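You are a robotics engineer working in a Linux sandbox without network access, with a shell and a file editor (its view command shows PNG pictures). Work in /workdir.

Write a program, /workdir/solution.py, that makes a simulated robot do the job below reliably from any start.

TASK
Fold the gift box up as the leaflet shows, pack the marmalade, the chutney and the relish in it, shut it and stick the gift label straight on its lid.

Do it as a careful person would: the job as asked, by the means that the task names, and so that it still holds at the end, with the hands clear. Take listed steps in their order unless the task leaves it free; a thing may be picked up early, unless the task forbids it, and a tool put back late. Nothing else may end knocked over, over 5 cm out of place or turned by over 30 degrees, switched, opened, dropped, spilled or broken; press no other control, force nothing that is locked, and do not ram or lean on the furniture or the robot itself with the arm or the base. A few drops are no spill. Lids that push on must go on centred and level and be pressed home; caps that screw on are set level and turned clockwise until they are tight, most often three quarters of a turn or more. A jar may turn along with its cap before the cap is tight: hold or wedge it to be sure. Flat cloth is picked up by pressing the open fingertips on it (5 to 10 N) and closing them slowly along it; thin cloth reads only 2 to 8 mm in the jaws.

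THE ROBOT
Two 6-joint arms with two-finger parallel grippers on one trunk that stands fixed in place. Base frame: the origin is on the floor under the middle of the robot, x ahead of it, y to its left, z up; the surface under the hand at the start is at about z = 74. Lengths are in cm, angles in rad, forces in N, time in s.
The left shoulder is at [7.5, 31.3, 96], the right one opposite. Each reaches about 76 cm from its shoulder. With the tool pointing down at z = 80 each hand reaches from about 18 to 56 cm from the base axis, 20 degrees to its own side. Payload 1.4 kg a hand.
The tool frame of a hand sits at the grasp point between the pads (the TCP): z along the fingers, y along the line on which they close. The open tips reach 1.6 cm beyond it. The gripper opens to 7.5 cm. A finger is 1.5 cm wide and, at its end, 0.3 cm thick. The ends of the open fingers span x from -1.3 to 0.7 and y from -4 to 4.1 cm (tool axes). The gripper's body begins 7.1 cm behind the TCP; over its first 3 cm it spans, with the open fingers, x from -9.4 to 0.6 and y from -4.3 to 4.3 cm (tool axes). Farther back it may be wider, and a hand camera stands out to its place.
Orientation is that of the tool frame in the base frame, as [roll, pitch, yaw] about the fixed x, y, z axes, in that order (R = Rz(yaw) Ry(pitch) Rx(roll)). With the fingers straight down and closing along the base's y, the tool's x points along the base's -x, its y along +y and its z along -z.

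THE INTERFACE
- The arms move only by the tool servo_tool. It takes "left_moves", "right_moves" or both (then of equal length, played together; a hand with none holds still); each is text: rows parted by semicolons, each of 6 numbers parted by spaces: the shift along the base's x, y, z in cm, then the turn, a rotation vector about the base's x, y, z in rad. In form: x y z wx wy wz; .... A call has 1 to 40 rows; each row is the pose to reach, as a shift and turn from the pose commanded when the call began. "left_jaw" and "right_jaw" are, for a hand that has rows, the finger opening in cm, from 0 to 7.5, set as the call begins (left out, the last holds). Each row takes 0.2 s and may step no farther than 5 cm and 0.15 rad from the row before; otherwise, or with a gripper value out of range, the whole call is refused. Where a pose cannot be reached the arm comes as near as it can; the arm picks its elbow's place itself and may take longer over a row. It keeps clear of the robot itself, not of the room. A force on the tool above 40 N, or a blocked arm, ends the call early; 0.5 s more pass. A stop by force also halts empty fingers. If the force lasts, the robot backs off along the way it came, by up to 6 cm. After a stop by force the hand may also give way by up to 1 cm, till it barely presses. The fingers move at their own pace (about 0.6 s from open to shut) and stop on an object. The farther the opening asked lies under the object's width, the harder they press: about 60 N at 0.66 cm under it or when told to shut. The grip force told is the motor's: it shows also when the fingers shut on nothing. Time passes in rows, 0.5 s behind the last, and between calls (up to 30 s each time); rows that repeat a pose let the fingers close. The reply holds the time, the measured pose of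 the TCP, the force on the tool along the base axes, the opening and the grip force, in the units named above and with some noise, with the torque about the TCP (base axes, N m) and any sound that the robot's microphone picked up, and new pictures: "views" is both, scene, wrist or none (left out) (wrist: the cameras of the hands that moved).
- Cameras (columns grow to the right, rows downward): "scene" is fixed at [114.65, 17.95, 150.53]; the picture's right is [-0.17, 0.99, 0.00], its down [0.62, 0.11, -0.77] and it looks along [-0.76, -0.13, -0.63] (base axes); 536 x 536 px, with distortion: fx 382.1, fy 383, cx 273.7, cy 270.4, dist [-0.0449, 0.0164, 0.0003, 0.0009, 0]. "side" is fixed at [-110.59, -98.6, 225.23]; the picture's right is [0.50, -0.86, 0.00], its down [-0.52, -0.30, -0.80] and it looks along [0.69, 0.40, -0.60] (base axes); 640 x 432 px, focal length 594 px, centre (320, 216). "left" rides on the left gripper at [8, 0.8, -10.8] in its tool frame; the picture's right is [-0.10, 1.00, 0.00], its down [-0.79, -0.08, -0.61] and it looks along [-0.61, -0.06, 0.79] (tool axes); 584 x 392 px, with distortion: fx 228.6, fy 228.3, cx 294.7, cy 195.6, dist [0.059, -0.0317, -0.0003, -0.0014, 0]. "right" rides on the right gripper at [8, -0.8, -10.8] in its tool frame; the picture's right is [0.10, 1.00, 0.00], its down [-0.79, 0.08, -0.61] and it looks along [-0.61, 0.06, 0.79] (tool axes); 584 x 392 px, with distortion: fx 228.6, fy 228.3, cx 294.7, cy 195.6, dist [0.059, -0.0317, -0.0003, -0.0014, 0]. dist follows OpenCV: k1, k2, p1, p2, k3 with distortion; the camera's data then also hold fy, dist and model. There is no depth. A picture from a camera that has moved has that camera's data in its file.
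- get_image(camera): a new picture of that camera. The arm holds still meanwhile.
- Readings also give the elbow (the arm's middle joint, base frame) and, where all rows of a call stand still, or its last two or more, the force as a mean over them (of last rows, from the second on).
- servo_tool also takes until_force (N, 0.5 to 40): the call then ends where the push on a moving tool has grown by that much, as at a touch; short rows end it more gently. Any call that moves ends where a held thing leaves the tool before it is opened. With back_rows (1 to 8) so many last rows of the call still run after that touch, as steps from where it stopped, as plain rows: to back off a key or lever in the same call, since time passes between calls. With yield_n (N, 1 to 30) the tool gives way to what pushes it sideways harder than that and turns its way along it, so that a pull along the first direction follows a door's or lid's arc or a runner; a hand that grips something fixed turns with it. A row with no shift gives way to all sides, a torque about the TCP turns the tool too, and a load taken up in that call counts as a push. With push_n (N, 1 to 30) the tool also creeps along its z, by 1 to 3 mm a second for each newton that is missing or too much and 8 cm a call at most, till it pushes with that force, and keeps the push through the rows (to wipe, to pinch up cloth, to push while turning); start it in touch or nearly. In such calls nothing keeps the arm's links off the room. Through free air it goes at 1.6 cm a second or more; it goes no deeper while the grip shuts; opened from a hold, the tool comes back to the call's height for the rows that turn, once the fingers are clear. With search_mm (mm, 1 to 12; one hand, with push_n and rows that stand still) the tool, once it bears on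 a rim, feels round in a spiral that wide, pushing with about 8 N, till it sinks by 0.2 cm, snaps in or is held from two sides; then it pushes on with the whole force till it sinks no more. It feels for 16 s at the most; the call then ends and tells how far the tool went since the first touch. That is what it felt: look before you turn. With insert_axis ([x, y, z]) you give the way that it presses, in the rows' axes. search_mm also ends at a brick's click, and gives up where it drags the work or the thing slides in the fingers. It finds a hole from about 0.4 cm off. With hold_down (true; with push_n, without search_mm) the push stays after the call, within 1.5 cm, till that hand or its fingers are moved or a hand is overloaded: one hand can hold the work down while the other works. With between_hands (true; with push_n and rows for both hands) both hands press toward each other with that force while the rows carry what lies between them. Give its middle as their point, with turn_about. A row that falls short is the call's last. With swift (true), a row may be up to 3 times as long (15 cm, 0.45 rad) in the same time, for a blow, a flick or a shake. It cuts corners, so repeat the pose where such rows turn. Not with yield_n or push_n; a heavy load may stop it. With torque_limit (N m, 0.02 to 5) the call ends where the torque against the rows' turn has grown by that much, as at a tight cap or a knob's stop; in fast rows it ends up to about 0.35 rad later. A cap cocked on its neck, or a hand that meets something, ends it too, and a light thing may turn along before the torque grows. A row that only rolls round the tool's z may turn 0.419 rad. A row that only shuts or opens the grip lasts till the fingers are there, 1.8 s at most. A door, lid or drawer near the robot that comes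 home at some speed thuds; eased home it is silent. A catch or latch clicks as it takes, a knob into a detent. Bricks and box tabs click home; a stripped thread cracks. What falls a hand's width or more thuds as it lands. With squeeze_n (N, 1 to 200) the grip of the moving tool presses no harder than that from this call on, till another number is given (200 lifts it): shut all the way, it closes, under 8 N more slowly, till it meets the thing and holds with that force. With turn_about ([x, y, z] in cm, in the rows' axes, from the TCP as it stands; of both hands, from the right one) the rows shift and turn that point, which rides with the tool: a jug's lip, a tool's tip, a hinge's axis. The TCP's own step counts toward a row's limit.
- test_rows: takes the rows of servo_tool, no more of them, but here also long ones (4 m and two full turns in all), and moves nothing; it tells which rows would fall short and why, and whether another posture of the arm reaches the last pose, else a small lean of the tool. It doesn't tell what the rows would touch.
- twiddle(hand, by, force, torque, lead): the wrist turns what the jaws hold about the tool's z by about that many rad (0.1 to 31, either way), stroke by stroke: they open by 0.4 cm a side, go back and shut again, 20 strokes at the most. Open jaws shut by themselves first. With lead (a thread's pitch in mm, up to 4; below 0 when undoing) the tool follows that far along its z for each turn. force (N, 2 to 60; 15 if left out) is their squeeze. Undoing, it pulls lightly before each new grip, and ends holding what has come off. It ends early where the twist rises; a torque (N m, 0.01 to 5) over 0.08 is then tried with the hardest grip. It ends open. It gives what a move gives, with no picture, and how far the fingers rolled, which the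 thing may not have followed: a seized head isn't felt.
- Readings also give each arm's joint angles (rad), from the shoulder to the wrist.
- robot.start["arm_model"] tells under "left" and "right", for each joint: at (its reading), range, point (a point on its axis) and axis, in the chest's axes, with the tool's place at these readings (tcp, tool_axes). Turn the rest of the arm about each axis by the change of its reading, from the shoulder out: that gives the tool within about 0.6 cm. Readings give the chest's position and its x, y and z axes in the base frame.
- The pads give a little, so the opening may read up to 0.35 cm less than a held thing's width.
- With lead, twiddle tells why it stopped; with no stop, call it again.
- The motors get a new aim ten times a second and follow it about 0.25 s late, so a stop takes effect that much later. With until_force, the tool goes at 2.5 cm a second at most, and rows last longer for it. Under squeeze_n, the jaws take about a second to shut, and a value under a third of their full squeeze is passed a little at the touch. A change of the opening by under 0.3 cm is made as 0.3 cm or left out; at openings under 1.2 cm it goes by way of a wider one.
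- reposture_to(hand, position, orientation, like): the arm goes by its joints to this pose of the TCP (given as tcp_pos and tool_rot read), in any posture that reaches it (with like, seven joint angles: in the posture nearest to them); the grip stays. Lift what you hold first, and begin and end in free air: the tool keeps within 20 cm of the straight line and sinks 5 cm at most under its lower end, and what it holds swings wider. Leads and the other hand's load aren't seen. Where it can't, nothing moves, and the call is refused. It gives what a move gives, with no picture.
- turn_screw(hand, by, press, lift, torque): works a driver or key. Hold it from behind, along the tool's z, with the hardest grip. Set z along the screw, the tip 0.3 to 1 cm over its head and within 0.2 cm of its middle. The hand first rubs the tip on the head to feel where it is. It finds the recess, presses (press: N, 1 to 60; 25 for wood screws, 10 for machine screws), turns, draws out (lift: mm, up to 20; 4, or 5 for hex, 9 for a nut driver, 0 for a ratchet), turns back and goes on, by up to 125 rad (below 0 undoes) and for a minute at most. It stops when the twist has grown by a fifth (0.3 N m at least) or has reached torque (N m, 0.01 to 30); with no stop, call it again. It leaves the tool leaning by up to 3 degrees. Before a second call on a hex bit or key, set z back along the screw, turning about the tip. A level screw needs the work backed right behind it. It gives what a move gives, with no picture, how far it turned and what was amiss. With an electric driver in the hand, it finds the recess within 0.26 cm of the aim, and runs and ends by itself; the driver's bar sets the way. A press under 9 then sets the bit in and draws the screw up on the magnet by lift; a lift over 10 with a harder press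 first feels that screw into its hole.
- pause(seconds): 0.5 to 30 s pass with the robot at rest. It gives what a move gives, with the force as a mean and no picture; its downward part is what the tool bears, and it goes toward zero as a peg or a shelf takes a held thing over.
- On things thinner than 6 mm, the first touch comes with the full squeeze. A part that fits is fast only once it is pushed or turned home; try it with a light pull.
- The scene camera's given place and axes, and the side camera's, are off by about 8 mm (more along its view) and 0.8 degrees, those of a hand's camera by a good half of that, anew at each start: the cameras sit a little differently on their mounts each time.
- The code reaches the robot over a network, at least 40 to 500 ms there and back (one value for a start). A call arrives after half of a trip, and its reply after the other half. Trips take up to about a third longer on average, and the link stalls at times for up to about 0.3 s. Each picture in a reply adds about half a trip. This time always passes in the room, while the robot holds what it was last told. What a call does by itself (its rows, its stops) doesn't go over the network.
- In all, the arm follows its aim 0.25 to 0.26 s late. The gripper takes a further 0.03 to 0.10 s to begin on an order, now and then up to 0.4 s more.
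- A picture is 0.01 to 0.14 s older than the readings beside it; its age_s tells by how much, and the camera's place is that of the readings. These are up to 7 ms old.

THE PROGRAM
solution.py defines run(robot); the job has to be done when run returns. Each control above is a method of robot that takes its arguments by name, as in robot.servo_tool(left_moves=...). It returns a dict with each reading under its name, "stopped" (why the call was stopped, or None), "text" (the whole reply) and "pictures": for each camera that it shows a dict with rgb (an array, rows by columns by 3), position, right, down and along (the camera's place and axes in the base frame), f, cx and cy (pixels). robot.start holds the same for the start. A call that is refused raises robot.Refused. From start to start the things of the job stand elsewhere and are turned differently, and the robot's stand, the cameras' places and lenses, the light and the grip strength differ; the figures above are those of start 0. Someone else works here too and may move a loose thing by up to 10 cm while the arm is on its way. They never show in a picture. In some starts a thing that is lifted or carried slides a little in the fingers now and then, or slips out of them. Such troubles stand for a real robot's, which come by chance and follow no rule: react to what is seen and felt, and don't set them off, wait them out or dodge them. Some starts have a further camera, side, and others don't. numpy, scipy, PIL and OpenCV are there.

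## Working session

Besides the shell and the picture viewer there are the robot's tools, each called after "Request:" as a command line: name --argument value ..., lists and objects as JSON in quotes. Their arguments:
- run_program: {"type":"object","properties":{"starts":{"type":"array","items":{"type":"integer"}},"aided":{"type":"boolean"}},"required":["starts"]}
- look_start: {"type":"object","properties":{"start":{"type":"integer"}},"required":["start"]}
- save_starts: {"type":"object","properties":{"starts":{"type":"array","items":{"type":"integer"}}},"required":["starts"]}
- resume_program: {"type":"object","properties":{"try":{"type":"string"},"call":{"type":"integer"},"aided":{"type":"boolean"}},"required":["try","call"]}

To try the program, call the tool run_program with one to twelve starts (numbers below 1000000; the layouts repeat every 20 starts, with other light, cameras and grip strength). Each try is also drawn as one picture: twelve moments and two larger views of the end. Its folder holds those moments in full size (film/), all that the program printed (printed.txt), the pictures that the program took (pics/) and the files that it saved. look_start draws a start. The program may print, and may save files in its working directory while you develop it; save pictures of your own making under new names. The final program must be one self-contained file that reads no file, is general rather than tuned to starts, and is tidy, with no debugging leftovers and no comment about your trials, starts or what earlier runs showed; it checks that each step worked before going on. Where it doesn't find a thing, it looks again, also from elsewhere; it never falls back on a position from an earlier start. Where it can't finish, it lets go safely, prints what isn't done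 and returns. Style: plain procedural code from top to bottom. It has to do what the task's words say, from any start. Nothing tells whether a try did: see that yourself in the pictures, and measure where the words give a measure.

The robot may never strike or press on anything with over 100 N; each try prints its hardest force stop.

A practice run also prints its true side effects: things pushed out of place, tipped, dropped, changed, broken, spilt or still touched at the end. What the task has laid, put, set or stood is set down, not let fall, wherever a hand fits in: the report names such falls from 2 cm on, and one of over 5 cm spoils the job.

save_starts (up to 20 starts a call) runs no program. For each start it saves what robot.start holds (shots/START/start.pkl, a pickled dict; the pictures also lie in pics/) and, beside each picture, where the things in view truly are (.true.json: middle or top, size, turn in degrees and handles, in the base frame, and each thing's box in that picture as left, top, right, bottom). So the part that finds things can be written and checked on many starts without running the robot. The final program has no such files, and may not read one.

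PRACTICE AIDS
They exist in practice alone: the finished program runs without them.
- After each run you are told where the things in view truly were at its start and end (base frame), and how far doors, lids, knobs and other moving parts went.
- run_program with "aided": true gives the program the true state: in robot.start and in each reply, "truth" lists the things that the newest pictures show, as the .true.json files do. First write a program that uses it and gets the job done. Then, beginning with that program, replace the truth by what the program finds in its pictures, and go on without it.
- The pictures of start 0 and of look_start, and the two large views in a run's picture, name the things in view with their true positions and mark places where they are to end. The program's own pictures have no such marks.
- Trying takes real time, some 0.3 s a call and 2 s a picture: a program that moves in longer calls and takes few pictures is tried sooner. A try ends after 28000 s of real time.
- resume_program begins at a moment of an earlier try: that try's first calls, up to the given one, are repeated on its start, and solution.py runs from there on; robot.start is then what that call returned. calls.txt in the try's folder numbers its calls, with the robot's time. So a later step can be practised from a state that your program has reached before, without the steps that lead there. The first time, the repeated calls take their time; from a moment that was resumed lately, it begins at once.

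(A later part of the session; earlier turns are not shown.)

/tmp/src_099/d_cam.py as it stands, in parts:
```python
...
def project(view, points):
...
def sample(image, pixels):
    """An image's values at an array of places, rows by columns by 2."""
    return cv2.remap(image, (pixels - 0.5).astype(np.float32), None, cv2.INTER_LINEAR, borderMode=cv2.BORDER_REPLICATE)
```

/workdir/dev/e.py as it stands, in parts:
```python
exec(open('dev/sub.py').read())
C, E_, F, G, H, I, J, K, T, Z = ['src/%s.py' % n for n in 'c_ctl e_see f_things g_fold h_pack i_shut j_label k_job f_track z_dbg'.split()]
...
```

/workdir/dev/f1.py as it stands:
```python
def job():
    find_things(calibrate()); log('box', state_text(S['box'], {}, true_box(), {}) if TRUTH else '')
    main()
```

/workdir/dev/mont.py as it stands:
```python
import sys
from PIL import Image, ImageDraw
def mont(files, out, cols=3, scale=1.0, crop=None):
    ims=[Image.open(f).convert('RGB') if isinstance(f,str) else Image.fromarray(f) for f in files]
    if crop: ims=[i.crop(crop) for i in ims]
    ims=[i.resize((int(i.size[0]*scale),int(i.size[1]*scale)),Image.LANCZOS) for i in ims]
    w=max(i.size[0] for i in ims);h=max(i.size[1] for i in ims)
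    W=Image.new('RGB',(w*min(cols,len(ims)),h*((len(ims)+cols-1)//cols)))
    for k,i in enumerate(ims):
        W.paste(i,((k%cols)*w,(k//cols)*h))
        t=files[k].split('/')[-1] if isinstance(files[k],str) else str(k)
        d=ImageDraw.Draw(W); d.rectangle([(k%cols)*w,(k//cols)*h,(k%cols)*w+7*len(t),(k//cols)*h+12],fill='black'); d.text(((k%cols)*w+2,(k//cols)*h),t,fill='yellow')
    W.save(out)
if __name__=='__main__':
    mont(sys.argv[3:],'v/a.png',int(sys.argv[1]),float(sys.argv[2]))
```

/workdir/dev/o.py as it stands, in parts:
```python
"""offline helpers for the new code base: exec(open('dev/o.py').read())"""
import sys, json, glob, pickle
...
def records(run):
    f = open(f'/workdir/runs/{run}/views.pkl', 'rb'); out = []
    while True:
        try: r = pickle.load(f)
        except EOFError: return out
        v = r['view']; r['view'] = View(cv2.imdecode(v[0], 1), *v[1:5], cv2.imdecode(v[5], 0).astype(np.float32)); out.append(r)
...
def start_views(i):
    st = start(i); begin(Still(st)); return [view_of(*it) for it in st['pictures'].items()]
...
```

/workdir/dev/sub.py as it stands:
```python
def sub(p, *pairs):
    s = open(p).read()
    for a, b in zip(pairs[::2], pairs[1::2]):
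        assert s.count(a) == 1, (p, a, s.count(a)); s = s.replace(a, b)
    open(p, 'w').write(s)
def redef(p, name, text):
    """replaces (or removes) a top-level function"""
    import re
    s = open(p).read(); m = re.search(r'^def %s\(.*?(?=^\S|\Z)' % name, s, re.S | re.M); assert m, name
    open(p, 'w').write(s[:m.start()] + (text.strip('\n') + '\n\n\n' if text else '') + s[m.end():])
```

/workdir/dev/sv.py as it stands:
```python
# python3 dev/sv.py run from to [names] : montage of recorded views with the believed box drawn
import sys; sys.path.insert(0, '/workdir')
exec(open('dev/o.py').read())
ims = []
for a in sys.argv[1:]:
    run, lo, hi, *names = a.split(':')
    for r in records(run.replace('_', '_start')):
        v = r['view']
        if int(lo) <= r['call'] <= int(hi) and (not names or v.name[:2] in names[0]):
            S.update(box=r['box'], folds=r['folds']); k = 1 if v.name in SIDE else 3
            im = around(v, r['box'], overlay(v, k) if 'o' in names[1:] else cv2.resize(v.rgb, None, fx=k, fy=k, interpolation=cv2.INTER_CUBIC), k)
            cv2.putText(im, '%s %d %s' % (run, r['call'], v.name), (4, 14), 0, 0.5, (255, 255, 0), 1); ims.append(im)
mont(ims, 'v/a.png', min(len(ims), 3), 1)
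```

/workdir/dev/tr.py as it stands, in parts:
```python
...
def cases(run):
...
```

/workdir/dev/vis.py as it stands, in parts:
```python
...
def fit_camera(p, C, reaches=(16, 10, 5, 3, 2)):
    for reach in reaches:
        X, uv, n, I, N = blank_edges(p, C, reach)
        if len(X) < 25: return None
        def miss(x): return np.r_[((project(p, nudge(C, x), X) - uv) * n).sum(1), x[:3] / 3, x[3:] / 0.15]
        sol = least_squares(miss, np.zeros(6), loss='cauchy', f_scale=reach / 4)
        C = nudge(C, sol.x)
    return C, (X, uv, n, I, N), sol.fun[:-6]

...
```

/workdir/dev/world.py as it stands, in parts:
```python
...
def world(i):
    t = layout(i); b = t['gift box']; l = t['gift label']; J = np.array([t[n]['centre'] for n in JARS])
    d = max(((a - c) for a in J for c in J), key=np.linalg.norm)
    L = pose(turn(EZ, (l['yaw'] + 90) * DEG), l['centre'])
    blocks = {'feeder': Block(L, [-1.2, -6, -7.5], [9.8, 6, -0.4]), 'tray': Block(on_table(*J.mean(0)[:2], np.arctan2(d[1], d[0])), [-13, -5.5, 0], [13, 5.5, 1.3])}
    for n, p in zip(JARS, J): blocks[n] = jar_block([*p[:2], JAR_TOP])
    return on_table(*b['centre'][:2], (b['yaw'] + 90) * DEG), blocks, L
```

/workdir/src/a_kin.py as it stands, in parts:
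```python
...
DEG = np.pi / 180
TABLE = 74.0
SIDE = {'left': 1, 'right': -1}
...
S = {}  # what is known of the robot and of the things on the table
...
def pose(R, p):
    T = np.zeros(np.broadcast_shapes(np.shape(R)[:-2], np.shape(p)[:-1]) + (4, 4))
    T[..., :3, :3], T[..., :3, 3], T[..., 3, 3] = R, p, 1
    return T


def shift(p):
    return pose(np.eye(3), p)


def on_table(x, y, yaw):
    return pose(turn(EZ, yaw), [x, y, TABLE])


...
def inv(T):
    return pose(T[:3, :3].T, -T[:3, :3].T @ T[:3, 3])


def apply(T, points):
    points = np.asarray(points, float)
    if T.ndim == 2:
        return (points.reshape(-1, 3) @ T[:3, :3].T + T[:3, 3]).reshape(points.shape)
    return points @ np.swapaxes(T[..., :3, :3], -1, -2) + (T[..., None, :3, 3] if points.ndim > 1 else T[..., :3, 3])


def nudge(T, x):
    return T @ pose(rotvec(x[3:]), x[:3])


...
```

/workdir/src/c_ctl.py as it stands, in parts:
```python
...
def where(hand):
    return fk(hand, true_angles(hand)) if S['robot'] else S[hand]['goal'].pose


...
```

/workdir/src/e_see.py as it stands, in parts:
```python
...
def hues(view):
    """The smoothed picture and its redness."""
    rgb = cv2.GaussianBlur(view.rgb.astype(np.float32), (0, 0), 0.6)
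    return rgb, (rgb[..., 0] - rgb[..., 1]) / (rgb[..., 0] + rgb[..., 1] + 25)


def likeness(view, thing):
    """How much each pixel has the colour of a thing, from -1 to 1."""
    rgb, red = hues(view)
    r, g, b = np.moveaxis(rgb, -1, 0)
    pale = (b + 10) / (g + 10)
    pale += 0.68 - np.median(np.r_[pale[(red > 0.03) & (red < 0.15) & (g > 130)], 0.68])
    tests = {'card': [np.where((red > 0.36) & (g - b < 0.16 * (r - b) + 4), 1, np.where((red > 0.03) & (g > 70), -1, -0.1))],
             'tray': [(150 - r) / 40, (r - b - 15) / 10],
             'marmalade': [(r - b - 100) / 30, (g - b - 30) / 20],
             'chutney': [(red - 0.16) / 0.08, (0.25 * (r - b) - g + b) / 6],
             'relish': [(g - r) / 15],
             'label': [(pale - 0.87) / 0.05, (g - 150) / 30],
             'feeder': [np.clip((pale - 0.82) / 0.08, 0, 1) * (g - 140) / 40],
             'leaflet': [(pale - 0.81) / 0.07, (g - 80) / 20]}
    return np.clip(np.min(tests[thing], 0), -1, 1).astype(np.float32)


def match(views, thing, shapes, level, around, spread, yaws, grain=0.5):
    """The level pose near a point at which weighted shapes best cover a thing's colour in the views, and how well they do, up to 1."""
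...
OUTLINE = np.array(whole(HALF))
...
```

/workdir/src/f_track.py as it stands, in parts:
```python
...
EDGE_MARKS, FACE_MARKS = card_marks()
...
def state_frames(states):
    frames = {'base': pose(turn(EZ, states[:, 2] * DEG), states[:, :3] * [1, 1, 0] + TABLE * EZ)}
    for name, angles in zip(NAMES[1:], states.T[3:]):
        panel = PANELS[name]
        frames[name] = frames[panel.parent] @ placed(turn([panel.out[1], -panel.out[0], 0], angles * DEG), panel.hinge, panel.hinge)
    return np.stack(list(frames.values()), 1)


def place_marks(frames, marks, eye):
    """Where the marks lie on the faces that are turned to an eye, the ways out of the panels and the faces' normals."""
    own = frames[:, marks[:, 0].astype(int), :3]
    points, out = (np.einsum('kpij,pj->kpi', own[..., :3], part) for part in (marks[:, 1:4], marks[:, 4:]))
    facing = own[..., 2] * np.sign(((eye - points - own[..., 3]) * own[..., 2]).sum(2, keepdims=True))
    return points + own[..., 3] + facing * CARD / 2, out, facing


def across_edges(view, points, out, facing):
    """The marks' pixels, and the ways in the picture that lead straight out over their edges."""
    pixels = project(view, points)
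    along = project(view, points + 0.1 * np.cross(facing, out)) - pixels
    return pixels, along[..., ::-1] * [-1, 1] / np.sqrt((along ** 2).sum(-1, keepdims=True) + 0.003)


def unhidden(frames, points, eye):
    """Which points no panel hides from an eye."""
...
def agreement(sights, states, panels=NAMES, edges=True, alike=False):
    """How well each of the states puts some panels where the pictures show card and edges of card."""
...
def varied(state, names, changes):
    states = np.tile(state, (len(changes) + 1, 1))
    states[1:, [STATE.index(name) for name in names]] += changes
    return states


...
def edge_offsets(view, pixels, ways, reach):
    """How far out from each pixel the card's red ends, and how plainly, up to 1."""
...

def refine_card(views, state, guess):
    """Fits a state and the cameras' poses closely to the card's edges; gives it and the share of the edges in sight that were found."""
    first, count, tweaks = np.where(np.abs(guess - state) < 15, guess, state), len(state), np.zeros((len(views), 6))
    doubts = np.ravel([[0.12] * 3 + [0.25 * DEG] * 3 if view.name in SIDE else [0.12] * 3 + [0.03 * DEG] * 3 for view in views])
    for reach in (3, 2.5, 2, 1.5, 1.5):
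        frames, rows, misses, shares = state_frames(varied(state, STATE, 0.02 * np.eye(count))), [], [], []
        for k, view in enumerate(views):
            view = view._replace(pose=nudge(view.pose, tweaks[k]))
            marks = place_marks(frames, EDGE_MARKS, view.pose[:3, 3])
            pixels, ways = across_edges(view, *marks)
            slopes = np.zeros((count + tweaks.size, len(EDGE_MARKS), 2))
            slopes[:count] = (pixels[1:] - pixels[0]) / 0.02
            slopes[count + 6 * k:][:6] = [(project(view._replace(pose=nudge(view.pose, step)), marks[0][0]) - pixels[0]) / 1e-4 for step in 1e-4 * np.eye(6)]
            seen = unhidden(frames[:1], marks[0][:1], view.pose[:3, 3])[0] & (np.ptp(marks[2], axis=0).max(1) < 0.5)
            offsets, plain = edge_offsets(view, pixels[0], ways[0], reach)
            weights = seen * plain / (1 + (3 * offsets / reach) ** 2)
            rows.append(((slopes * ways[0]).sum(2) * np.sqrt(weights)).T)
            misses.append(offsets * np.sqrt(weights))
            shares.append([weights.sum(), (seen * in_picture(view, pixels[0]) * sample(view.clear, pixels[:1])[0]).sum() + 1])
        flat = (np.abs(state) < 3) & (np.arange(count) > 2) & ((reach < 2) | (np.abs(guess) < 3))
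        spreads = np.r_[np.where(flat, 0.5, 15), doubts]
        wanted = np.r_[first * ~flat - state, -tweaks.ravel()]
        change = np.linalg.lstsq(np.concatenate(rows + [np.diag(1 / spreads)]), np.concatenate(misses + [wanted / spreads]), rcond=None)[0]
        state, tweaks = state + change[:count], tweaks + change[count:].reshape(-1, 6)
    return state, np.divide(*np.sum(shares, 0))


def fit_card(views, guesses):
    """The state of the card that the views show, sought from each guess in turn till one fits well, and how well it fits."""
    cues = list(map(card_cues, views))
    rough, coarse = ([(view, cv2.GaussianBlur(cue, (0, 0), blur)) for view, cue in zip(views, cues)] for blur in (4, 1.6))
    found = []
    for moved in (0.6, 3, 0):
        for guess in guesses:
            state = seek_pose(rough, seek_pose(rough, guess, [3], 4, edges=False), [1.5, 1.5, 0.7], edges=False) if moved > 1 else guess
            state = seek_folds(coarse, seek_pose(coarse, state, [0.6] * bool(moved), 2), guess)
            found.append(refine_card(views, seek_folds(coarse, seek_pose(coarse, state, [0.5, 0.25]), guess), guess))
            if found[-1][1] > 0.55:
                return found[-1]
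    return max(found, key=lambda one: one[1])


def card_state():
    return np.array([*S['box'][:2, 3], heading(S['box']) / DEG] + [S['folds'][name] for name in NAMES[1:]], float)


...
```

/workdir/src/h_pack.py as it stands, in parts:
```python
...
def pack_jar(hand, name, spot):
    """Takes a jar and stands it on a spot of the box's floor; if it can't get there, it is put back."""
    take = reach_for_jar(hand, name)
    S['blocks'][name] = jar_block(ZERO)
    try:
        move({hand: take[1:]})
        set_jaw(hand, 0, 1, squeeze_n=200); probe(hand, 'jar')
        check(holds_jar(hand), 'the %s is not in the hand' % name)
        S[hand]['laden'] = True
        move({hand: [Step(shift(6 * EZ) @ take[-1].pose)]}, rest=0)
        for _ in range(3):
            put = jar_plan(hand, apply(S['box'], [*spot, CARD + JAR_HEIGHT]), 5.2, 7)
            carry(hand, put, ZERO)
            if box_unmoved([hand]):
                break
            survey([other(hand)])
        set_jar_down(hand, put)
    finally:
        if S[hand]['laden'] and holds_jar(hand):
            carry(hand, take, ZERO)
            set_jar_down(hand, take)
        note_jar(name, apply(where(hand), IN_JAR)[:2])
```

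View /workdir/v/a.png

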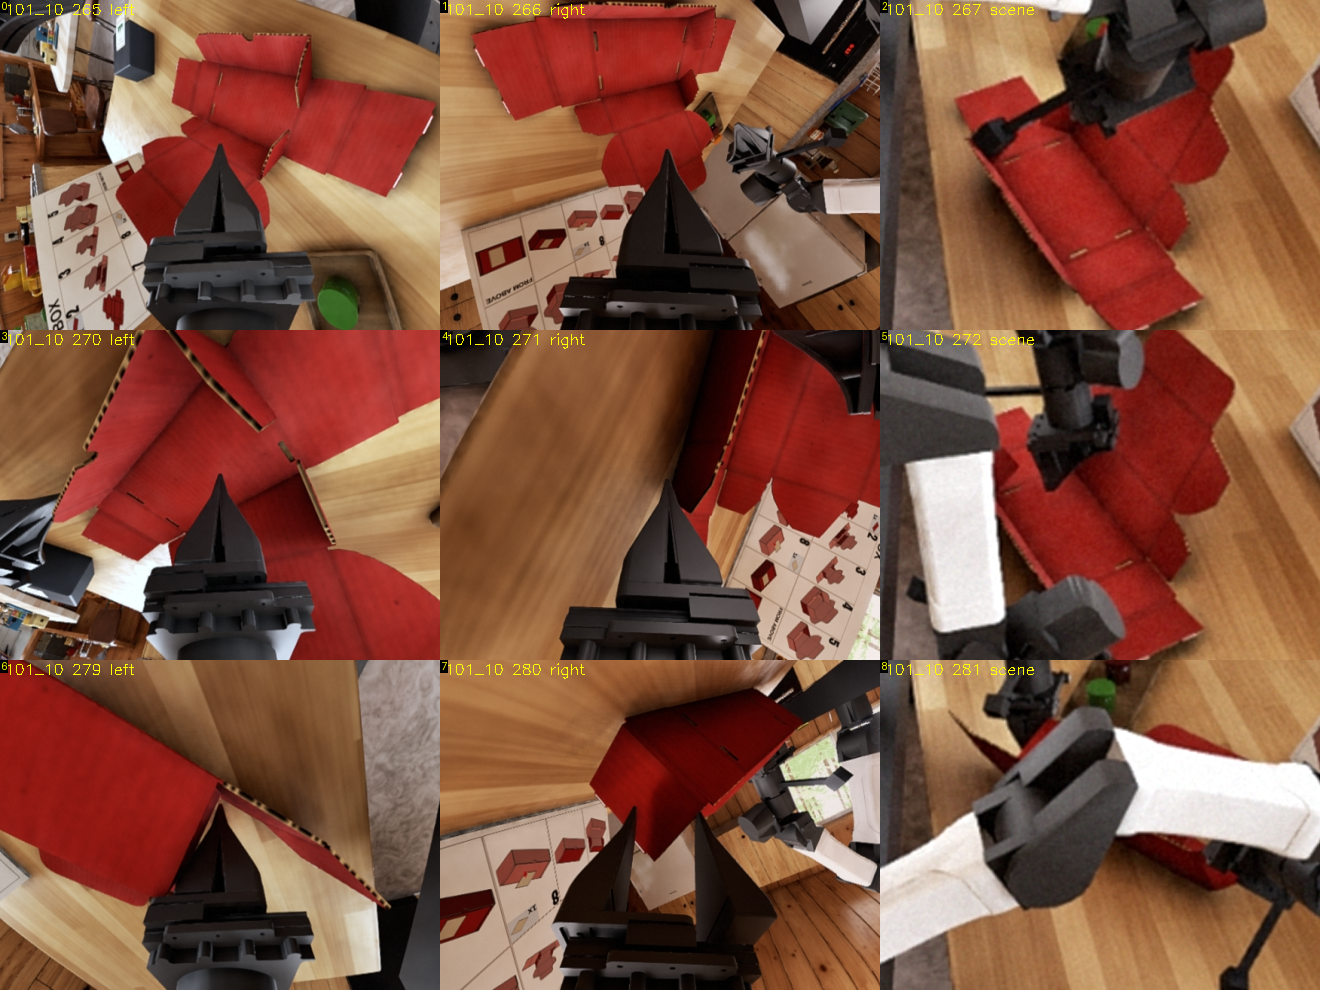

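```bash
cd /workdir && python3 dev/sv.py 101_10:270:271:leri:o 101_7:210:216:leri:o 101_7:227:232:leri:o; for i in 5 13; do ./lg 101 $i 150 | grep -v 'glance 0.[4-9]\| toe \| gaps \| pinch the' | sed -n '/sweep_over/,$p' | grep -v 'pinch_up\|tuck=[0-9]*(1[0-9])$'; done
```

```text
103 ## 178s sweep_over r front
103 fold the front r 0.33 (-11.0 -5.4 1.4 z+4+3-7 x-2+8+3)
103 hold l 0.61 (3.5 0.9 0.4 z-0-4-8 x-9+1-0)
117 at [-2.33 -6.19 2.57] lag [0.55 0.19 0.15] rot [1. -1. 0.] F [-12. -1. 6.] gap 3.55 2.9
118 34 7 25 (0.0 0.2 0) front=138(12) lfe=-6(0) rfe=-6(0) tilt 0
128 ## > q0.55 34 7 25 (0.0 0.0 0) front=73(78)
162 ## 280s raise_back l 
162 raise the tuck l 0.55 (27.5 5.0 1.1 z-2-5-7 x-1+8-5)
162 hold r 0.61 (0.0 -1.0 0.3 z+1+2-9 x+3-8-1)
171 grip at [22.79 0.31 6.14] lag [0.38 0.06 -1.03] rot [0. -0. 1.] F [-6. 6. 5.] gap 0.2 53.0
171 hold r 0.55 (-2.0 -14.4 0.4 z-0+4-8 x-8+3+2)
177 at [6.9 0.32 23.61] lag [0.74 0.05 -0.96] rot [1. -1. 0.] F [-4. 4. 0.] gap 0.2 52.9
178 33 6 26 (-0.4 0.0 0) lid=11(-0) tuck=-8(11) tilt 0
189 ## > q0.49 33 6 25 (-0.3 -0.1 0) 
189 ## 346s fold_ears r ('right front ear', 'right back ear')
189 push 0 r 0.60 (-6.9 -13.2 2.3 z+4+4-7 x-2+8+4)
189 hold l 0.48 (3.5 4.3 0.4 z+0-6-7 x+6+5-4)
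196 push 0 r 0.43 (7.4 -13.1 2.2 z+1+8-4 x-8-1-3)
196 hold l 0.48 (3.5 4.3 0.4 z+0-6-7 x+6+5-4)
209 ## > q0.53 34 6 25 (0.0 -0.1 -0) back=53(68) front=64(72) rbe=76(82) rfe=87(82)
209 ## 405s fold_ears l ('left back ear',)
209 push 0 l 0.53 (7.8 13.1 1.7 z-2-7-5 x-8+3-1)
209 hold r 0.56 (-3.5 -4.4 0.3 z+1+3-8 x-1-8-3)
226 ## > q0.50 36 5 8 (2.3 -2.0 -17) back=69(53) lbe=26(82) lw=44(0)
226 ## 445s fold_ears l ('left front ear', 'left back ear')
226 push 1 l 0.60 (-5.0 12.3 3.3 z+4-2-8 x-4-8+0)
226 hold r 0.58 (0.1 -12.9 0.4 z+2+5-7 x-8+4-0)
233 push 0 l 0.34 (5.7 13.0 2.8 z+2-7-5 x-8-3+1)
233 hold r 0.58 (0.1 -12.9 0.4 z+2+5-7 x-8+4-0)
245 ## > q0.59 36 5 8 (0.0 0.0 0) back=51(69) front=60(65) lbe=77(82)
245 no room: the left hand has no room to hold the walls up
119 ## 273s sweep_over l front
119 fold the front l 0.68 (-11.1 5.5 0.9 z+1-5-7 x+1+8-5)
119 hold r 0.58 (3.5 -0.8 0.4 z-0+6-7 x-9-1-0)
133 at [-2.76 6.67 2.33] lag [0.98 -0.67 0.4 ] rot [-1. -2. -0.] F [-13. 4. 3.] gap 3.55 3.5
134 34 -13 -20 (0.0 -0.2 -0) front=135(13) tilt 0
144 ## > q0.56 35 -13 -20 (0.0 0.1 -0) 
178 ## 410s raise_back r 
178 raise the tuck r 0.73 (27.1 -5.0 0.9 z-1+5-7 x-1-8-5)
178 hold l 0.61 (0.1 0.9 0.4 z+2-3-8 x-7-5-0)
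187 grip at [23.21 0.03 6.42] lag [-0.06 -0.4 -1.23] rot [-1. 0. -0.] F [-6. -2. 3.] gap 0.19 60.0
187 hold l 0.55 (-2.0 14.4 0.4 z+1-4-8 x-7-5+2)
193 at [7.3 -0.18 23.72] lag [0.33 -0.18 -1.06] rot [-2. -1. 0.] F [-5. -3. 0.] gap 0.19 60.2
194 34 -12 -21 (-0.3 -0.2 -0) lid=11(-0) tuck=-6(22) tilt 0
205 ## > q0.51 34 -12 -21 (-0.2 -0.0 -0) tuck=-11(-16)
205 ## 488s fold_ears l ('left front ear', 'left back ear')
205 push 0 l 0.60 (-6.8 13.2 2.4 z+4-2-8 x-2-9+2)
205 hold r 0.55 (-0.0 -12.9 0.3 z-2+3-8 x-1+8+3)
212 push 0 l 0.25 (7.4 13.1 2.2 z+1-7-5 x-9-1-1)
212 hold r 0.55 (-0.0 -12.9 0.3 z-2+3-8 x-1+8+3)
225 ## > q0.54 34 -12 -21 (0.0 0.1 0) back=56(68) front=67(76) lbe=78(82)
225 ## 556s fold_ears r ('right back ear',)
225 push -1 r 0.21 (6.9 -11.7 4.0 z+3+7-4 x-8+1-4)
225 hold l 0.61 (0.0 12.9 0.3 z+1-3-9 x-9-1-1)
242 ## > q0.54 34 -12 -23 (-0.4 0.6 -2) back=48(56) rbe=86(82)
242 no room: the right hand has no room to fold the right front ear
```

View /workdir/v/a.png

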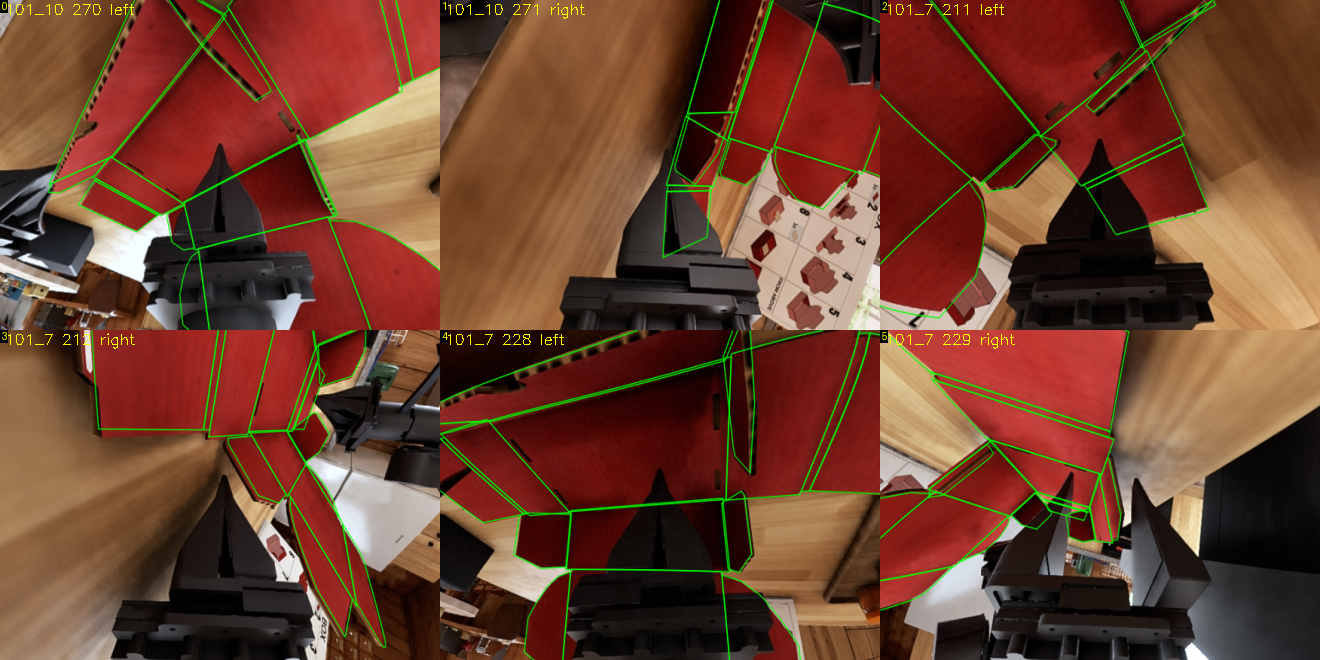

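```bash
cd /workdir && export OMP_NUM_THREADS=1; cat > dev/gl.py <<'E'
import sys; sys.path.insert(0, '/workdir')
exec(open('dev/o.py').read())
def slip(view, state):
    frames = state_frames(state[None]); off = np.zeros(3)
    for reach in (8, 6, 4, 3, 2):
        v = view._replace(pose=shift(off) @ view.pose); marks = place_marks(frames, EDGE_MARKS, v.pose[:3, 3]); px, ways = across_edges(v, *marks)
        o, plain = edge_offsets(v, px[0], ways[0], reach); w = np.sqrt(unhidden(frames, marks[0], v.pose[:3, 3])[0] * plain / (1 + (3 * o / reach) ** 2))
        J = np.array([((project(v._replace(pose=shift(e * 1e-3) @ v.pose), marks[0][0]) - px[0]) * ways[0]).sum(1) / 1e-3 for e in np.eye(3)]).T
        off += np.linalg.lstsq(np.r_[J * w[:, None], 3 * np.eye(3)], np.r_[o * w, -3 * off], rcond=None)[0]
    return off, (w ** 2).sum()
for run in sys.argv[1:]:
    out = []
    for r in records(run.replace('_', '_start')):
        if r['tag'] == 'box_unmoved' and r['view'].name in SIDE:
            S.update(box=r['box'], folds=r['folds']); off, n = slip(r['view'], card_state())
            out.append('%s%s(%.0f %.0f %.0f)' % (r['note'][0][0], r['view'].name[0], *off * 10))
    print(run, *out)
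E
python3 dev/gl.py 101_{5,6,7,8,9,10,11,13}
```

```text
101_5 pl(1 0 4) pr(-2 1 2) pl(-2 3 1) pl(-1 2 1) sl(-2 -1 1) sr(-2 1 10) pl(-2 -1 1) pl(-0 2 1) rr(-1 1 3) rl(-3 3 2) fl(1 -1 3) fr(-1 1 3) fr(-2 -1 2) fl(0 1 1) fr(-1 1 2) fl(3 0 3)
101_6 pl(-0 0 3) pr(1 2 2) pr(0 2 3) pl(-1 2 2) pl(-0 2 3) pl(-0 1 3) pl(-2 1 1)
101_7 pl(1 -0 3) pr(0 2 1) pr(1 2 3) pr(0 3 3) sr(-2 2 2) sl(0 4 3) pr(-2 1 -0) pr(-2 1 1) rl(-2 2 2) rr(-2 -3 0) fr(0 1 2) fl(0 2 5) fl(1 1 3) fr(-2 0 1) fl(-2 1 1) fr(-0 1 1) fl(-2 0 1) fr(2 1 4) fl(-1 1 3) fr(-1 2 6) rr(-2 1 1) rl(3 1 7) cl(-0 2 1)
101_8 pl(1 1 -0) pr(-1 2 3) pl(1 3 1) pl(2 4 1) pl(-0 2 0) sr(0 -1 0) sl(0 3 3) sr(-1 -1 2) sl(3 1 2)
101_9 pl(2 1 3) pr(-3 2 4) pl(-0 3 1) pl(1 3 1) sr(-0 -1 -0) sl(-0 3 1)
101_10 pl(1 -1 5) pr(1 2 3) pl(-1 -1 3) pl(-1 -2 1) pl(-2 -1 2) sr(-3 -1 -1) sl(-2 1 6) pl(-4 1 -1) pl(-5 2 -1) pl(-4 2 -1) pl(-4 1 -0) rr(-4 -0 3) rl(-5 3 0) fr(-3 -1 3) fl(1 -1 6) fl(-2 1 2) fr(-2 -0 4) fl(-0 0 0) fr(8 2 3)
101_11 pl(-1 -2 4) pr(2 0 8) pr(2 0 7) pl(1 0 6) pl(1 -1 6) sr(-5 -0 2) sl(-3 1 12)
101_13 pl(-1 -2 3) pl(-0 -1 3) pl(-1 -1 4) pr(-1 2 3) pr(-0 1 2) sr(-3 1 2) sl(-1 3 5) pr(-2 3 2) pr(-2 1 -1) rl(-1 -0 3) rr(-4 -2 1) fr(1 1 3) fl(-0 1 9) fl(-1 -4 -1) fr(3 3 0)
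```

```bash
cd /workdir && export OMP_NUM_THREADS=1; cat dev/tr.py dev/tv.py; python3 dev/tv.py 101_start7:128 101_start8:135 2>&1 | tail -3; grep -n 'lfe=134' runs/101_start8/log.txt
```

```text
# tracker test: python3 dev/tr.py run... 
import sys, time; sys.path.insert(0, '/workdir')
exec(open('dev/o.py').read())
def state_of(box, folds): return np.array([*box[:2, 3], heading(box) / DEG] + [folds[n] for n in NAMES[1:]], float)
def cases(run):
    last = None
    for g in surveys(run):
        T = {}
        for r in g: T.update(r['truth'])
        if 'gift box' not in T or T['gift box']['tilt'] > 3: continue
        tf = true_folds(-1, T)
        st0, tr = state_of(g[0]['box'], g[0]['folds']), state_of(true_box(T), {**dict.fromkeys(NAMES, np.nan), **tf})
        g[0]['guesses'] = [st0] + ([] if last is None else [last]); last = np.where(np.isnan(tr), st0, tr)
        yield g, st0, tr
def draw(g, st):
    S['box'] = on_table(st[0], st[1], st[2] * DEG); S['folds'] = dict(zip(NAMES, [0, *st[3:]]))
    return [around(r['view'], S['box'], overlay(r['view'], 2), 2, size=(480, 330)) for r in g]
if __name__ == '__main__':
    E = []; Q = []; t = time.process_time(); tt = 0
    for run in sys.argv[1:]:
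        for g, st0, tr in cases(run):
            t = time.process_time(); st, q = fit_card([r["view"] for r in g], g[0]['guesses']); tt += time.process_time() - t; e = st - tr
            for sd in SIDE: a, b = STATE.index(sd + ' top'), STATE.index(sd + ' inner'); e[b] += e[a]; e[a] /= 5
            E.append(e); Q.append(q)
            bad = [k for k in range(19) if abs(e[k]) > [.35, .35, 1.2][k] ] if 0 else [k for k in range(19) if abs(e[k]) > (.35 if k < 2 else 1.2 if k == 2 else 6)]
            if bad: print(run[4:], g[-1]['call'], 'q%.2f' % q, ' '.join('%s=%.1f(true %.1f, exp %.0f)' % (short(STATE[k]), st[k], tr[k], st0[k]) for k in bad[:4]))
    E = np.array(E); print(len(E), np.percentile(Q, [0, 10, 50, 90]), 'cpu %.2f' % (tt / len(E)), ' '.join('%s %.2f/%.2f' % (short(n), np.nanmedian(E[:, k]), np.nanpercentile(np.abs(E[:, k]), 90)) for k, n in enumerate(STATE)))
# python3 dev/tv.py run:call[:t] ... -> overlays (t = truth)
import sys; sys.path.insert(0, '/workdir')
exec(open('dev/tr.py').read().split("if __name__")[0]); ims = []
for a in sys.argv[1:]:
    run, call, *t = a.split(':'); g, st0, tr = [c for c in cases(run) if c[0][-1]['call'] == int(call)][0]
    st = np.where(np.isnan(tr), st0, tr) if t else fit_card([r["view"] for r in g], g[0]['guesses'])[0]
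    d = draw(g, st); ims += d + [0 * d[0]] * (4 - len(d))
mont(ims, 'v/a.png', 4, 1)
    run, call, *t = a.split(':'); g, st0, tr = [c for c in cases(run) if c[0][-1]['call'] == int(call)][0]
                                               ~~~~~~~~~~~~~~~~~~~~~~~~~~~~~~~~~~~~~~~~~~~~~~~~~~~~~~~~^^^
IndexError: list index out of range
25:103 ##   > q0.57 42 -7 14 (0.6 -0.3 0) front=7(13) lfe=134(-0) TRUE lfe=0
```

```bash
cd /workdir && export OMP_NUM_THREADS=1; python3 dev/tv.py 101_start7:128 101_start8:103; python3 dev/tr.py 101_start{5,7,8,10,13}
```

```text
start7 128 q0.60 lfe=105.3(true -0.9, exp 0)
start7 248 q0.52 ri=0.0(true 12.1, exp 11)
start8 103 q0.57 lfe=134.1(true 0.0, exp -0)
start8 121 q0.56 lfe=132.1(true 0.0, exp 134)
start8 146 q0.55 lfe=85.0(true 0.0, exp 132)
start10 187 q0.54 lfe=6.0(true -0.9, exp 0)
start10 204 q0.56 lfe=5.3(true -0.9, exp 6)
start10 221 q0.54 lfe=5.9(true -0.9, exp 5)
58 [0.48 0.52 0.58 0.65] cpu 1.39 x 0.06/0.11 y -0.02/0.16 base -0.09/0.65 front -0.02/2.45 back -0.26/1.56 lid 2.01/2.71 tuck -0.23/1.61 lfe 0.97/6.82 lbe -0.04/1.78 lw 0.00/0.61 lo -0.07/0.24 lt -0.08/0.14 li 0.05/1.31 rfe 0.26/1.81 rbe -0.07/1.48 rw -0.02/1.10 ro -0.08/0.31 rt 0.04/0.15 ri -0.02/1.10
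```

View /workdir/v/a.png

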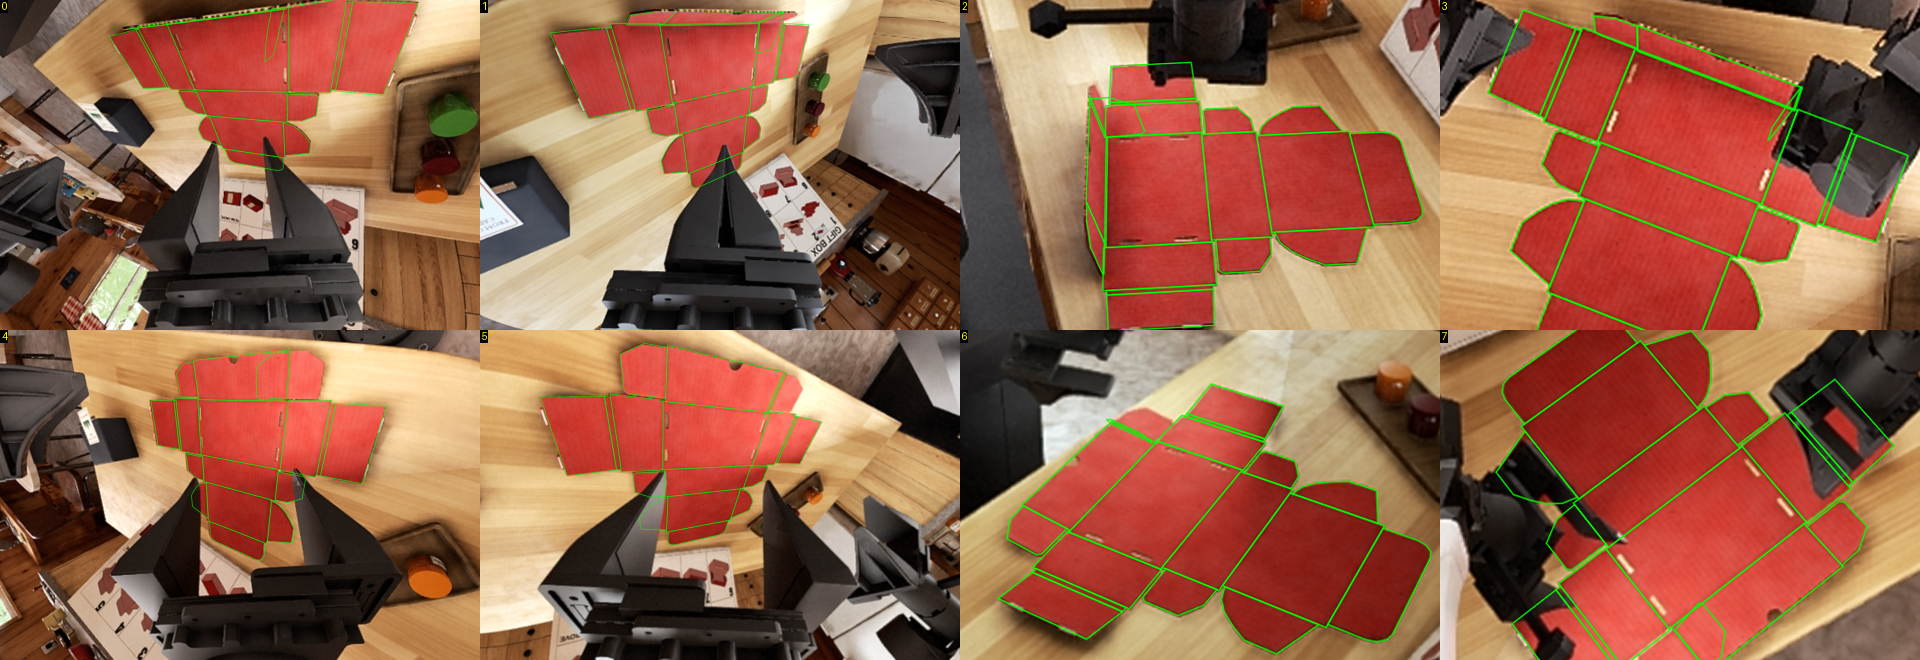

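```bash
cd /workdir && export OMP_NUM_THREADS=1; cat > /tmp/t.py <<'E'
import sys; sys.path.insert(0, '/workdir')
exec(open('dev/tr.py').read().split("if __name__")[0])
print(np.bincount(EDGE_MARKS[:,0].astype(int)), np.bincount(FACE_MARKS[:,0].astype(int)))
for run, call in [('101_start8',103),('101_start7',128)]:
    g, st0, tr = [c for c in cases(run) if c[0][-1]['call'] == call][0]
    views=[r['view'] for r in g]; cues = list(map(card_cues, views)); coarse=[(view, cv2.GaussianBlur(cue, (0, 0), 1.6)) for view, cue in zip(views, cues)]
    st=np.where(np.isnan(tr), st0, tr)
    for n in ('left front ear','right front ear'):
        print(n, agreement(coarse, varied(st,[n],np.arange(-20,140,10)[:,None]), [n]).round(0))
    _r=s.refine_card
    def r(v,a,b):
        o=_r(v,a,b); print(a[:9].round(0), o[0][:9].round(0), o[1]); return o
    s.refine_card=r; fit_card(views, g[0]['guesses']); s.refine_card=_r
E
python3 /tmp/t.py
```

```text
[ 0 23  4  4 33 14 14 17 14  0 23 14 14 17 14  0 23] [ 0 18  0  0 30 12 12 14 10  0 16 12 12 14 10  0 16]
left front ear [-13. -39. -18. -13. -11. -12. -13. -13. -13. -13. -14. -14. -14. -14. -15. -14.  -8.]
right front ear [ 18. -17.   8.  18.  12.   4.   1.  -0.  -3.  -5.  -5.  -2.  -2.  -5.  -6.  -6.  -6.]
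[ 42.  -7.  14.   8.  -0.   0.   2. 133.  -0.] [ 42.  -7.  14.   7.  -0.  -0.  -0. 134.  -0.] 0.5727394203669081
left front ear [-6. -9. -5. -6. -6. -7. -7. -7. -7. -6. -7. -7. -5. -3. -4. -5. -5.]
right front ear [ 11. -16. -10.  11.   4.  -2.  -4.  -6.  -7.  -7.  -5.  -5.  -3.  -1.  -2.  -4.  -5.]
[ 33.  -5. -14.  78.  -0.  -0.   2. 102.  -0.] [ 33.  -5. -14.  75.  -0.   0.  -0. 105.  -0.] 0.5986209197182893
```

```bash
cd /workdir && export OMP_NUM_THREADS=1; cat > /tmp/t.py <<'E'
import sys; sys.path.insert(0, '/workdir')
exec(open('dev/tr.py').read().split("if __name__")[0])
print(EDGE_MARKS[EDGE_MARKS[:,0]==5][:,[1,2,4,5]].T); print(FACE_MARKS[FACE_MARKS[:,0]==5][:,1:3].T)
for run, call in [('101_start8',103)]:
    g, st0, tr = [c for c in cases(run) if c[0][-1]['call'] == call][0]
    views=[r['view'] for r in g]; cues = list(map(card_cues, views)); coarse=[(view, cv2.GaussianBlur(cue, (0, 0), 1.6)) for view, cue in zip(views, cues)]
    st=np.where(np.isnan(tr), st0, tr)
    for n in ('left front ear','right front ear'):
        print([agreement([c], st[None], [n]) for c in coarse],[agreement([c], st[None], [n], False) for c in coarse])
    for v in views:
        p=project(v, place_marks(state_frames(st[None]), FACE_MARKS[FACE_MARKS[:,0]==5], v.pose[:3,3])[0]); print(sample(hues(v)[0],p)[0,:2], sample(hues(v)[1],p)[0,:4])
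E
python3 /tmp/t.py
```

```text
[[-11.88 -11.8  -11.58 -11.03 -10.47  -9.87  -8.88  -7.89  -6.9   -6.1   -6.1   -6.1   -6.1   -6.1 ]
 [  9.89  11.7   12.44  13.38  14.33  14.67  14.67  14.67  14.67  13.85  12.86  11.87  10.88   9.89]
 [ -1.    -1.    -0.86  -0.86  -0.86  -0.    -0.    -0.    -0.     1.     1.     1.     1.     1.  ]
 [  0.05   0.05   0.51   0.51   0.51   1.     1.     1.     1.     0.     0.     0.     0.     0.  ]]
[[-10.97  -9.87  -8.88  -6.9   -6.8   -6.8   -9.42  -8.32  -8.88  -6.9   -8.6   -8.6 ]
 [ 12.09  13.97  13.97  13.97  12.86  10.88  11.18  13.06  12.17  12.17  12.86  10.88]]
[array([1.02]), array([-6.76]), array([-6.08]), array([-0.77])] [array([4.68]), array([-5.2]), array([-4.69]), array([-0.78])]
[array([4.64]), array([4.58]), array([3.35]), array([5.04])] [array([5.95]), array([6.]), array([5.47]), array([5.58])]
[[253.11 109.19  94.21]
 [253.1  112.73  98.79]] [0.37 0.36 0.39 0.4 ]
[[253.87 126.25 111.02]
 [251.78 131.66 113.91]] [0.32 0.29 0.33 0.35]
[[218.69 117.37 103.14]
 [214.45 119.98 101.54]] [0.28 0.26 0.29 0.3 ]
[[243.08 111.74  97.78]
 [243.98 115.38 101.3 ]] [0.35 0.33 0.36 0.38]
```

```bash
cd /workdir && export OMP_NUM_THREADS=1; python3 - <<'E'
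exec(open('dev/sub.py').read())
sub('src/e_see.py', "np.where((red > 0.36) & (g - b < 0.16 * (r - b) + 4), 1, np.where((red > 0.03) & (g > 70), -1, -0.1))", "np.where((red > 0.2) & (g - b < 0.17 * (r - b) + 4), 6 * red - 1.2, np.where((red > 0.03) & (g > 70), -1, -0.1))")
E
./mk dev/f1.py; python3 dev/tr.py 101_start{5,7,8,10,13} & cat > /tmp/t.py <<'E'
import sys; sys.path.insert(0, '/workdir')
exec(open('dev/o.py').read()); exec(open('dev/world.py').read())
o=[]
for i in range(20):
    vs=start_views(i); B=world(i)[0]; T,f=match(vs, 'card', [(OUTLINE, 1)], TABLE, (40, 0), 45, np.arange(-90, 91, 3) * DEG); o.append('%.1f/%.2f'%(np.linalg.norm((T-B)[:2,3]),f))
print(*o)
E
python3 /tmp/t.py; wait
```

```text
0.4/0.82 1.2/0.85 1.7/0.65 0.5/0.79 2.6/0.77 1.0/0.78 1.6/0.82 1.0/0.85 0.6/0.77 0.6/0.77 0.7/0.87 1.6/0.82 0.5/0.59 1.3/0.79 1.7/0.81 1.4/0.80 1.1/0.86 0.4/0.82 0.1/0.79 0.9/0.86
start7 248 q0.53 ri=0.0(true 12.1, exp 11)
58 [0.48 0.52 0.58 0.65] cpu 1.49 x 0.06/0.11 y -0.02/0.16 base -0.10/0.64 front -0.11/2.44 back -0.25/1.57 lid 2.01/2.66 tuck -0.23/1.92 lfe 0.77/2.38 lbe -0.04/1.74 lw 0.01/0.62 lo -0.07/0.24 lt -0.08/0.14 li 0.09/1.32 rfe 0.20/1.74 rbe -0.07/1.45 rw -0.01/1.10 ro -0.09/0.31 rt 0.04/0.16 ri 0.09/1.23
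```

```bash
cd /workdir && export OMP_NUM_THREADS=1; python3 - <<'E'
exec(open('dev/sub.py').read())
sub('src/f_track.py', '''def refine_card(views, state, guess):
    """Fits a state and the cameras' poses closely to the card's edges; gives it and the share of the edges in sight that were found."""''', '''def refine_card(views, state, guess, reaches=(3, 2.5, 2, 1.5, 1.5)):
    """Fits a state and the cameras' poses closely to the card's edges; gives it, the share of the edges in sight that were found, and those poses."""''',
"for reach in (3, 2.5, 2, 1.5, 1.5):", "for reach in reaches:", "return state, np.divide(*np.sum(shares, 0))", "return state, np.divide(*np.sum(shares, 0)), [nudge(view.pose, tweak) for view, tweak in zip(views, tweaks)]",
"[0.5, 0.25]), guess), guess))", "[0.5, 0.25]), guess), guess)[:2])")
E
./mk dev/f1.py; cat > dev/gl.py <<'E'
import sys; sys.path.insert(0, '/workdir')
exec(open('dev/o.py').read())
for run in sys.argv[1:]:
    out = []; G = []
    for r in records(run.replace('_', '_start')):
        if r['tag'] in ('box_unmoved', 'glance'):
            if G and G[-1][-1]['call'] == r['call'] - 1: G[-1].append(r)
            else: G.append([r])
    for g in G:
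        r = g[0]; S.update(box=r['box'], folds=r['folds']); views = [r['view'] for r in g]
        state, fit, cams = refine_card(views, card_state(), card_state(), (6, 4, 3, 2, 1.5))
        bad = max(refine_card(views, card_state() + np.r_[d, [0] * 16], card_state(), (6, 4, 3, 2, 1.5))[1] for d in ([3, 0, 0], [0, 3, 0]))
        for v, C in zip(views, cams):
            if v.name in SIDE:
                tip = apply(v.pose, [0, -1.2, 14.7]); off = apply(S['box'] @ inv(on_table(*state[:3] * [1, 1, DEG])) @ C @ inv(v.pose), tip) - tip
                out.append('%s%s(%.0f %.0f %.0f)' % (r['note'][0][0], v.name[0], *off * 10))
        out.append('%.0f/%.0f' % (100 * fit, 100 * bad))
    print(run, *out)
E
python3 dev/gl.py 101_{6,7,8,10,11}
```

```text
101_6 pl(-0 -0 2) 71/71 pr(1 2 2) 69/68 pr(1 2 3) 69/68 pl(-1 1 1) 68/68 pl(-1 1 1) 67/67 pl(-1 1 2) 68/68 pl(-1 2 1) 67/67
101_7 pl(1 -0 2) 64/63 pr(-0 2 1) 63/60 pr(0 2 2) 67/66 pr(-0 2 2) 68/66 sr(-2 2 2) sl(1 3 1) 61/45 pr(-2 1 0) 63/63 pr(-2 1 0) 64/62 rl(-2 2 1) rr(-2 -2 -0) 65/63 fr(0 1 2) fl(2 2 3) 49/38 fl(1 2 3) fr(-1 2 1) 41/22 fl(-1 2 1) fr(0 2 1) 48/29 fl(-2 1 1) fr(2 -1 2) 43/30 fl(-0 1 2) fr(1 3 3) 42/38 rr(-1 2 1) rl(3 1 5) 54/38 cl(1 2 -0) 55/51
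101_8 pl(1 1 0) 59/53 pr(-1 2 3) 61/58 pl(1 1 -0) 58/54 pl(2 2 0) 60/57 pl(-0 1 0) 58/57 sr(0 -0 1) sl(3 1 1) 62/52 sr(-1 -1 2) sl(2 0 1) 55/54
101_10 pl(1 -1 2) 52/47 pr(0 2 2) 55/54 pl(-1 0 2) 57/54 pl(-2 -1 1) 58/52 pl(-2 -0 2) 59/52 sr(-3 -1 -0) sl(-0 -1 3) 51/39 pl(-4 1 -1) 50/48 pl(-4 1 -1) 50/48 pl(-4 2 -1) 51/47 pl(-4 1 -1) 51/49 rr(-3 -1 3) rl(-4 3 -1) 60/38 fr(-3 -2 2) fl(1 -2 3) 49/32 fl(-2 0 2) fr(-1 1 3) 56/39 fl(12 -7 0) fr(-20 -31 -0) 3/3
101_11 pl(-1 -3 3) 71/70 pr(3 -0 4) 67/70 pr(2 0 3) 68/70 pl(1 1 3) 71/71 pl(1 1 3) 71/71 sr(-3 -1 1) sl(2 1 5) 57/50
```

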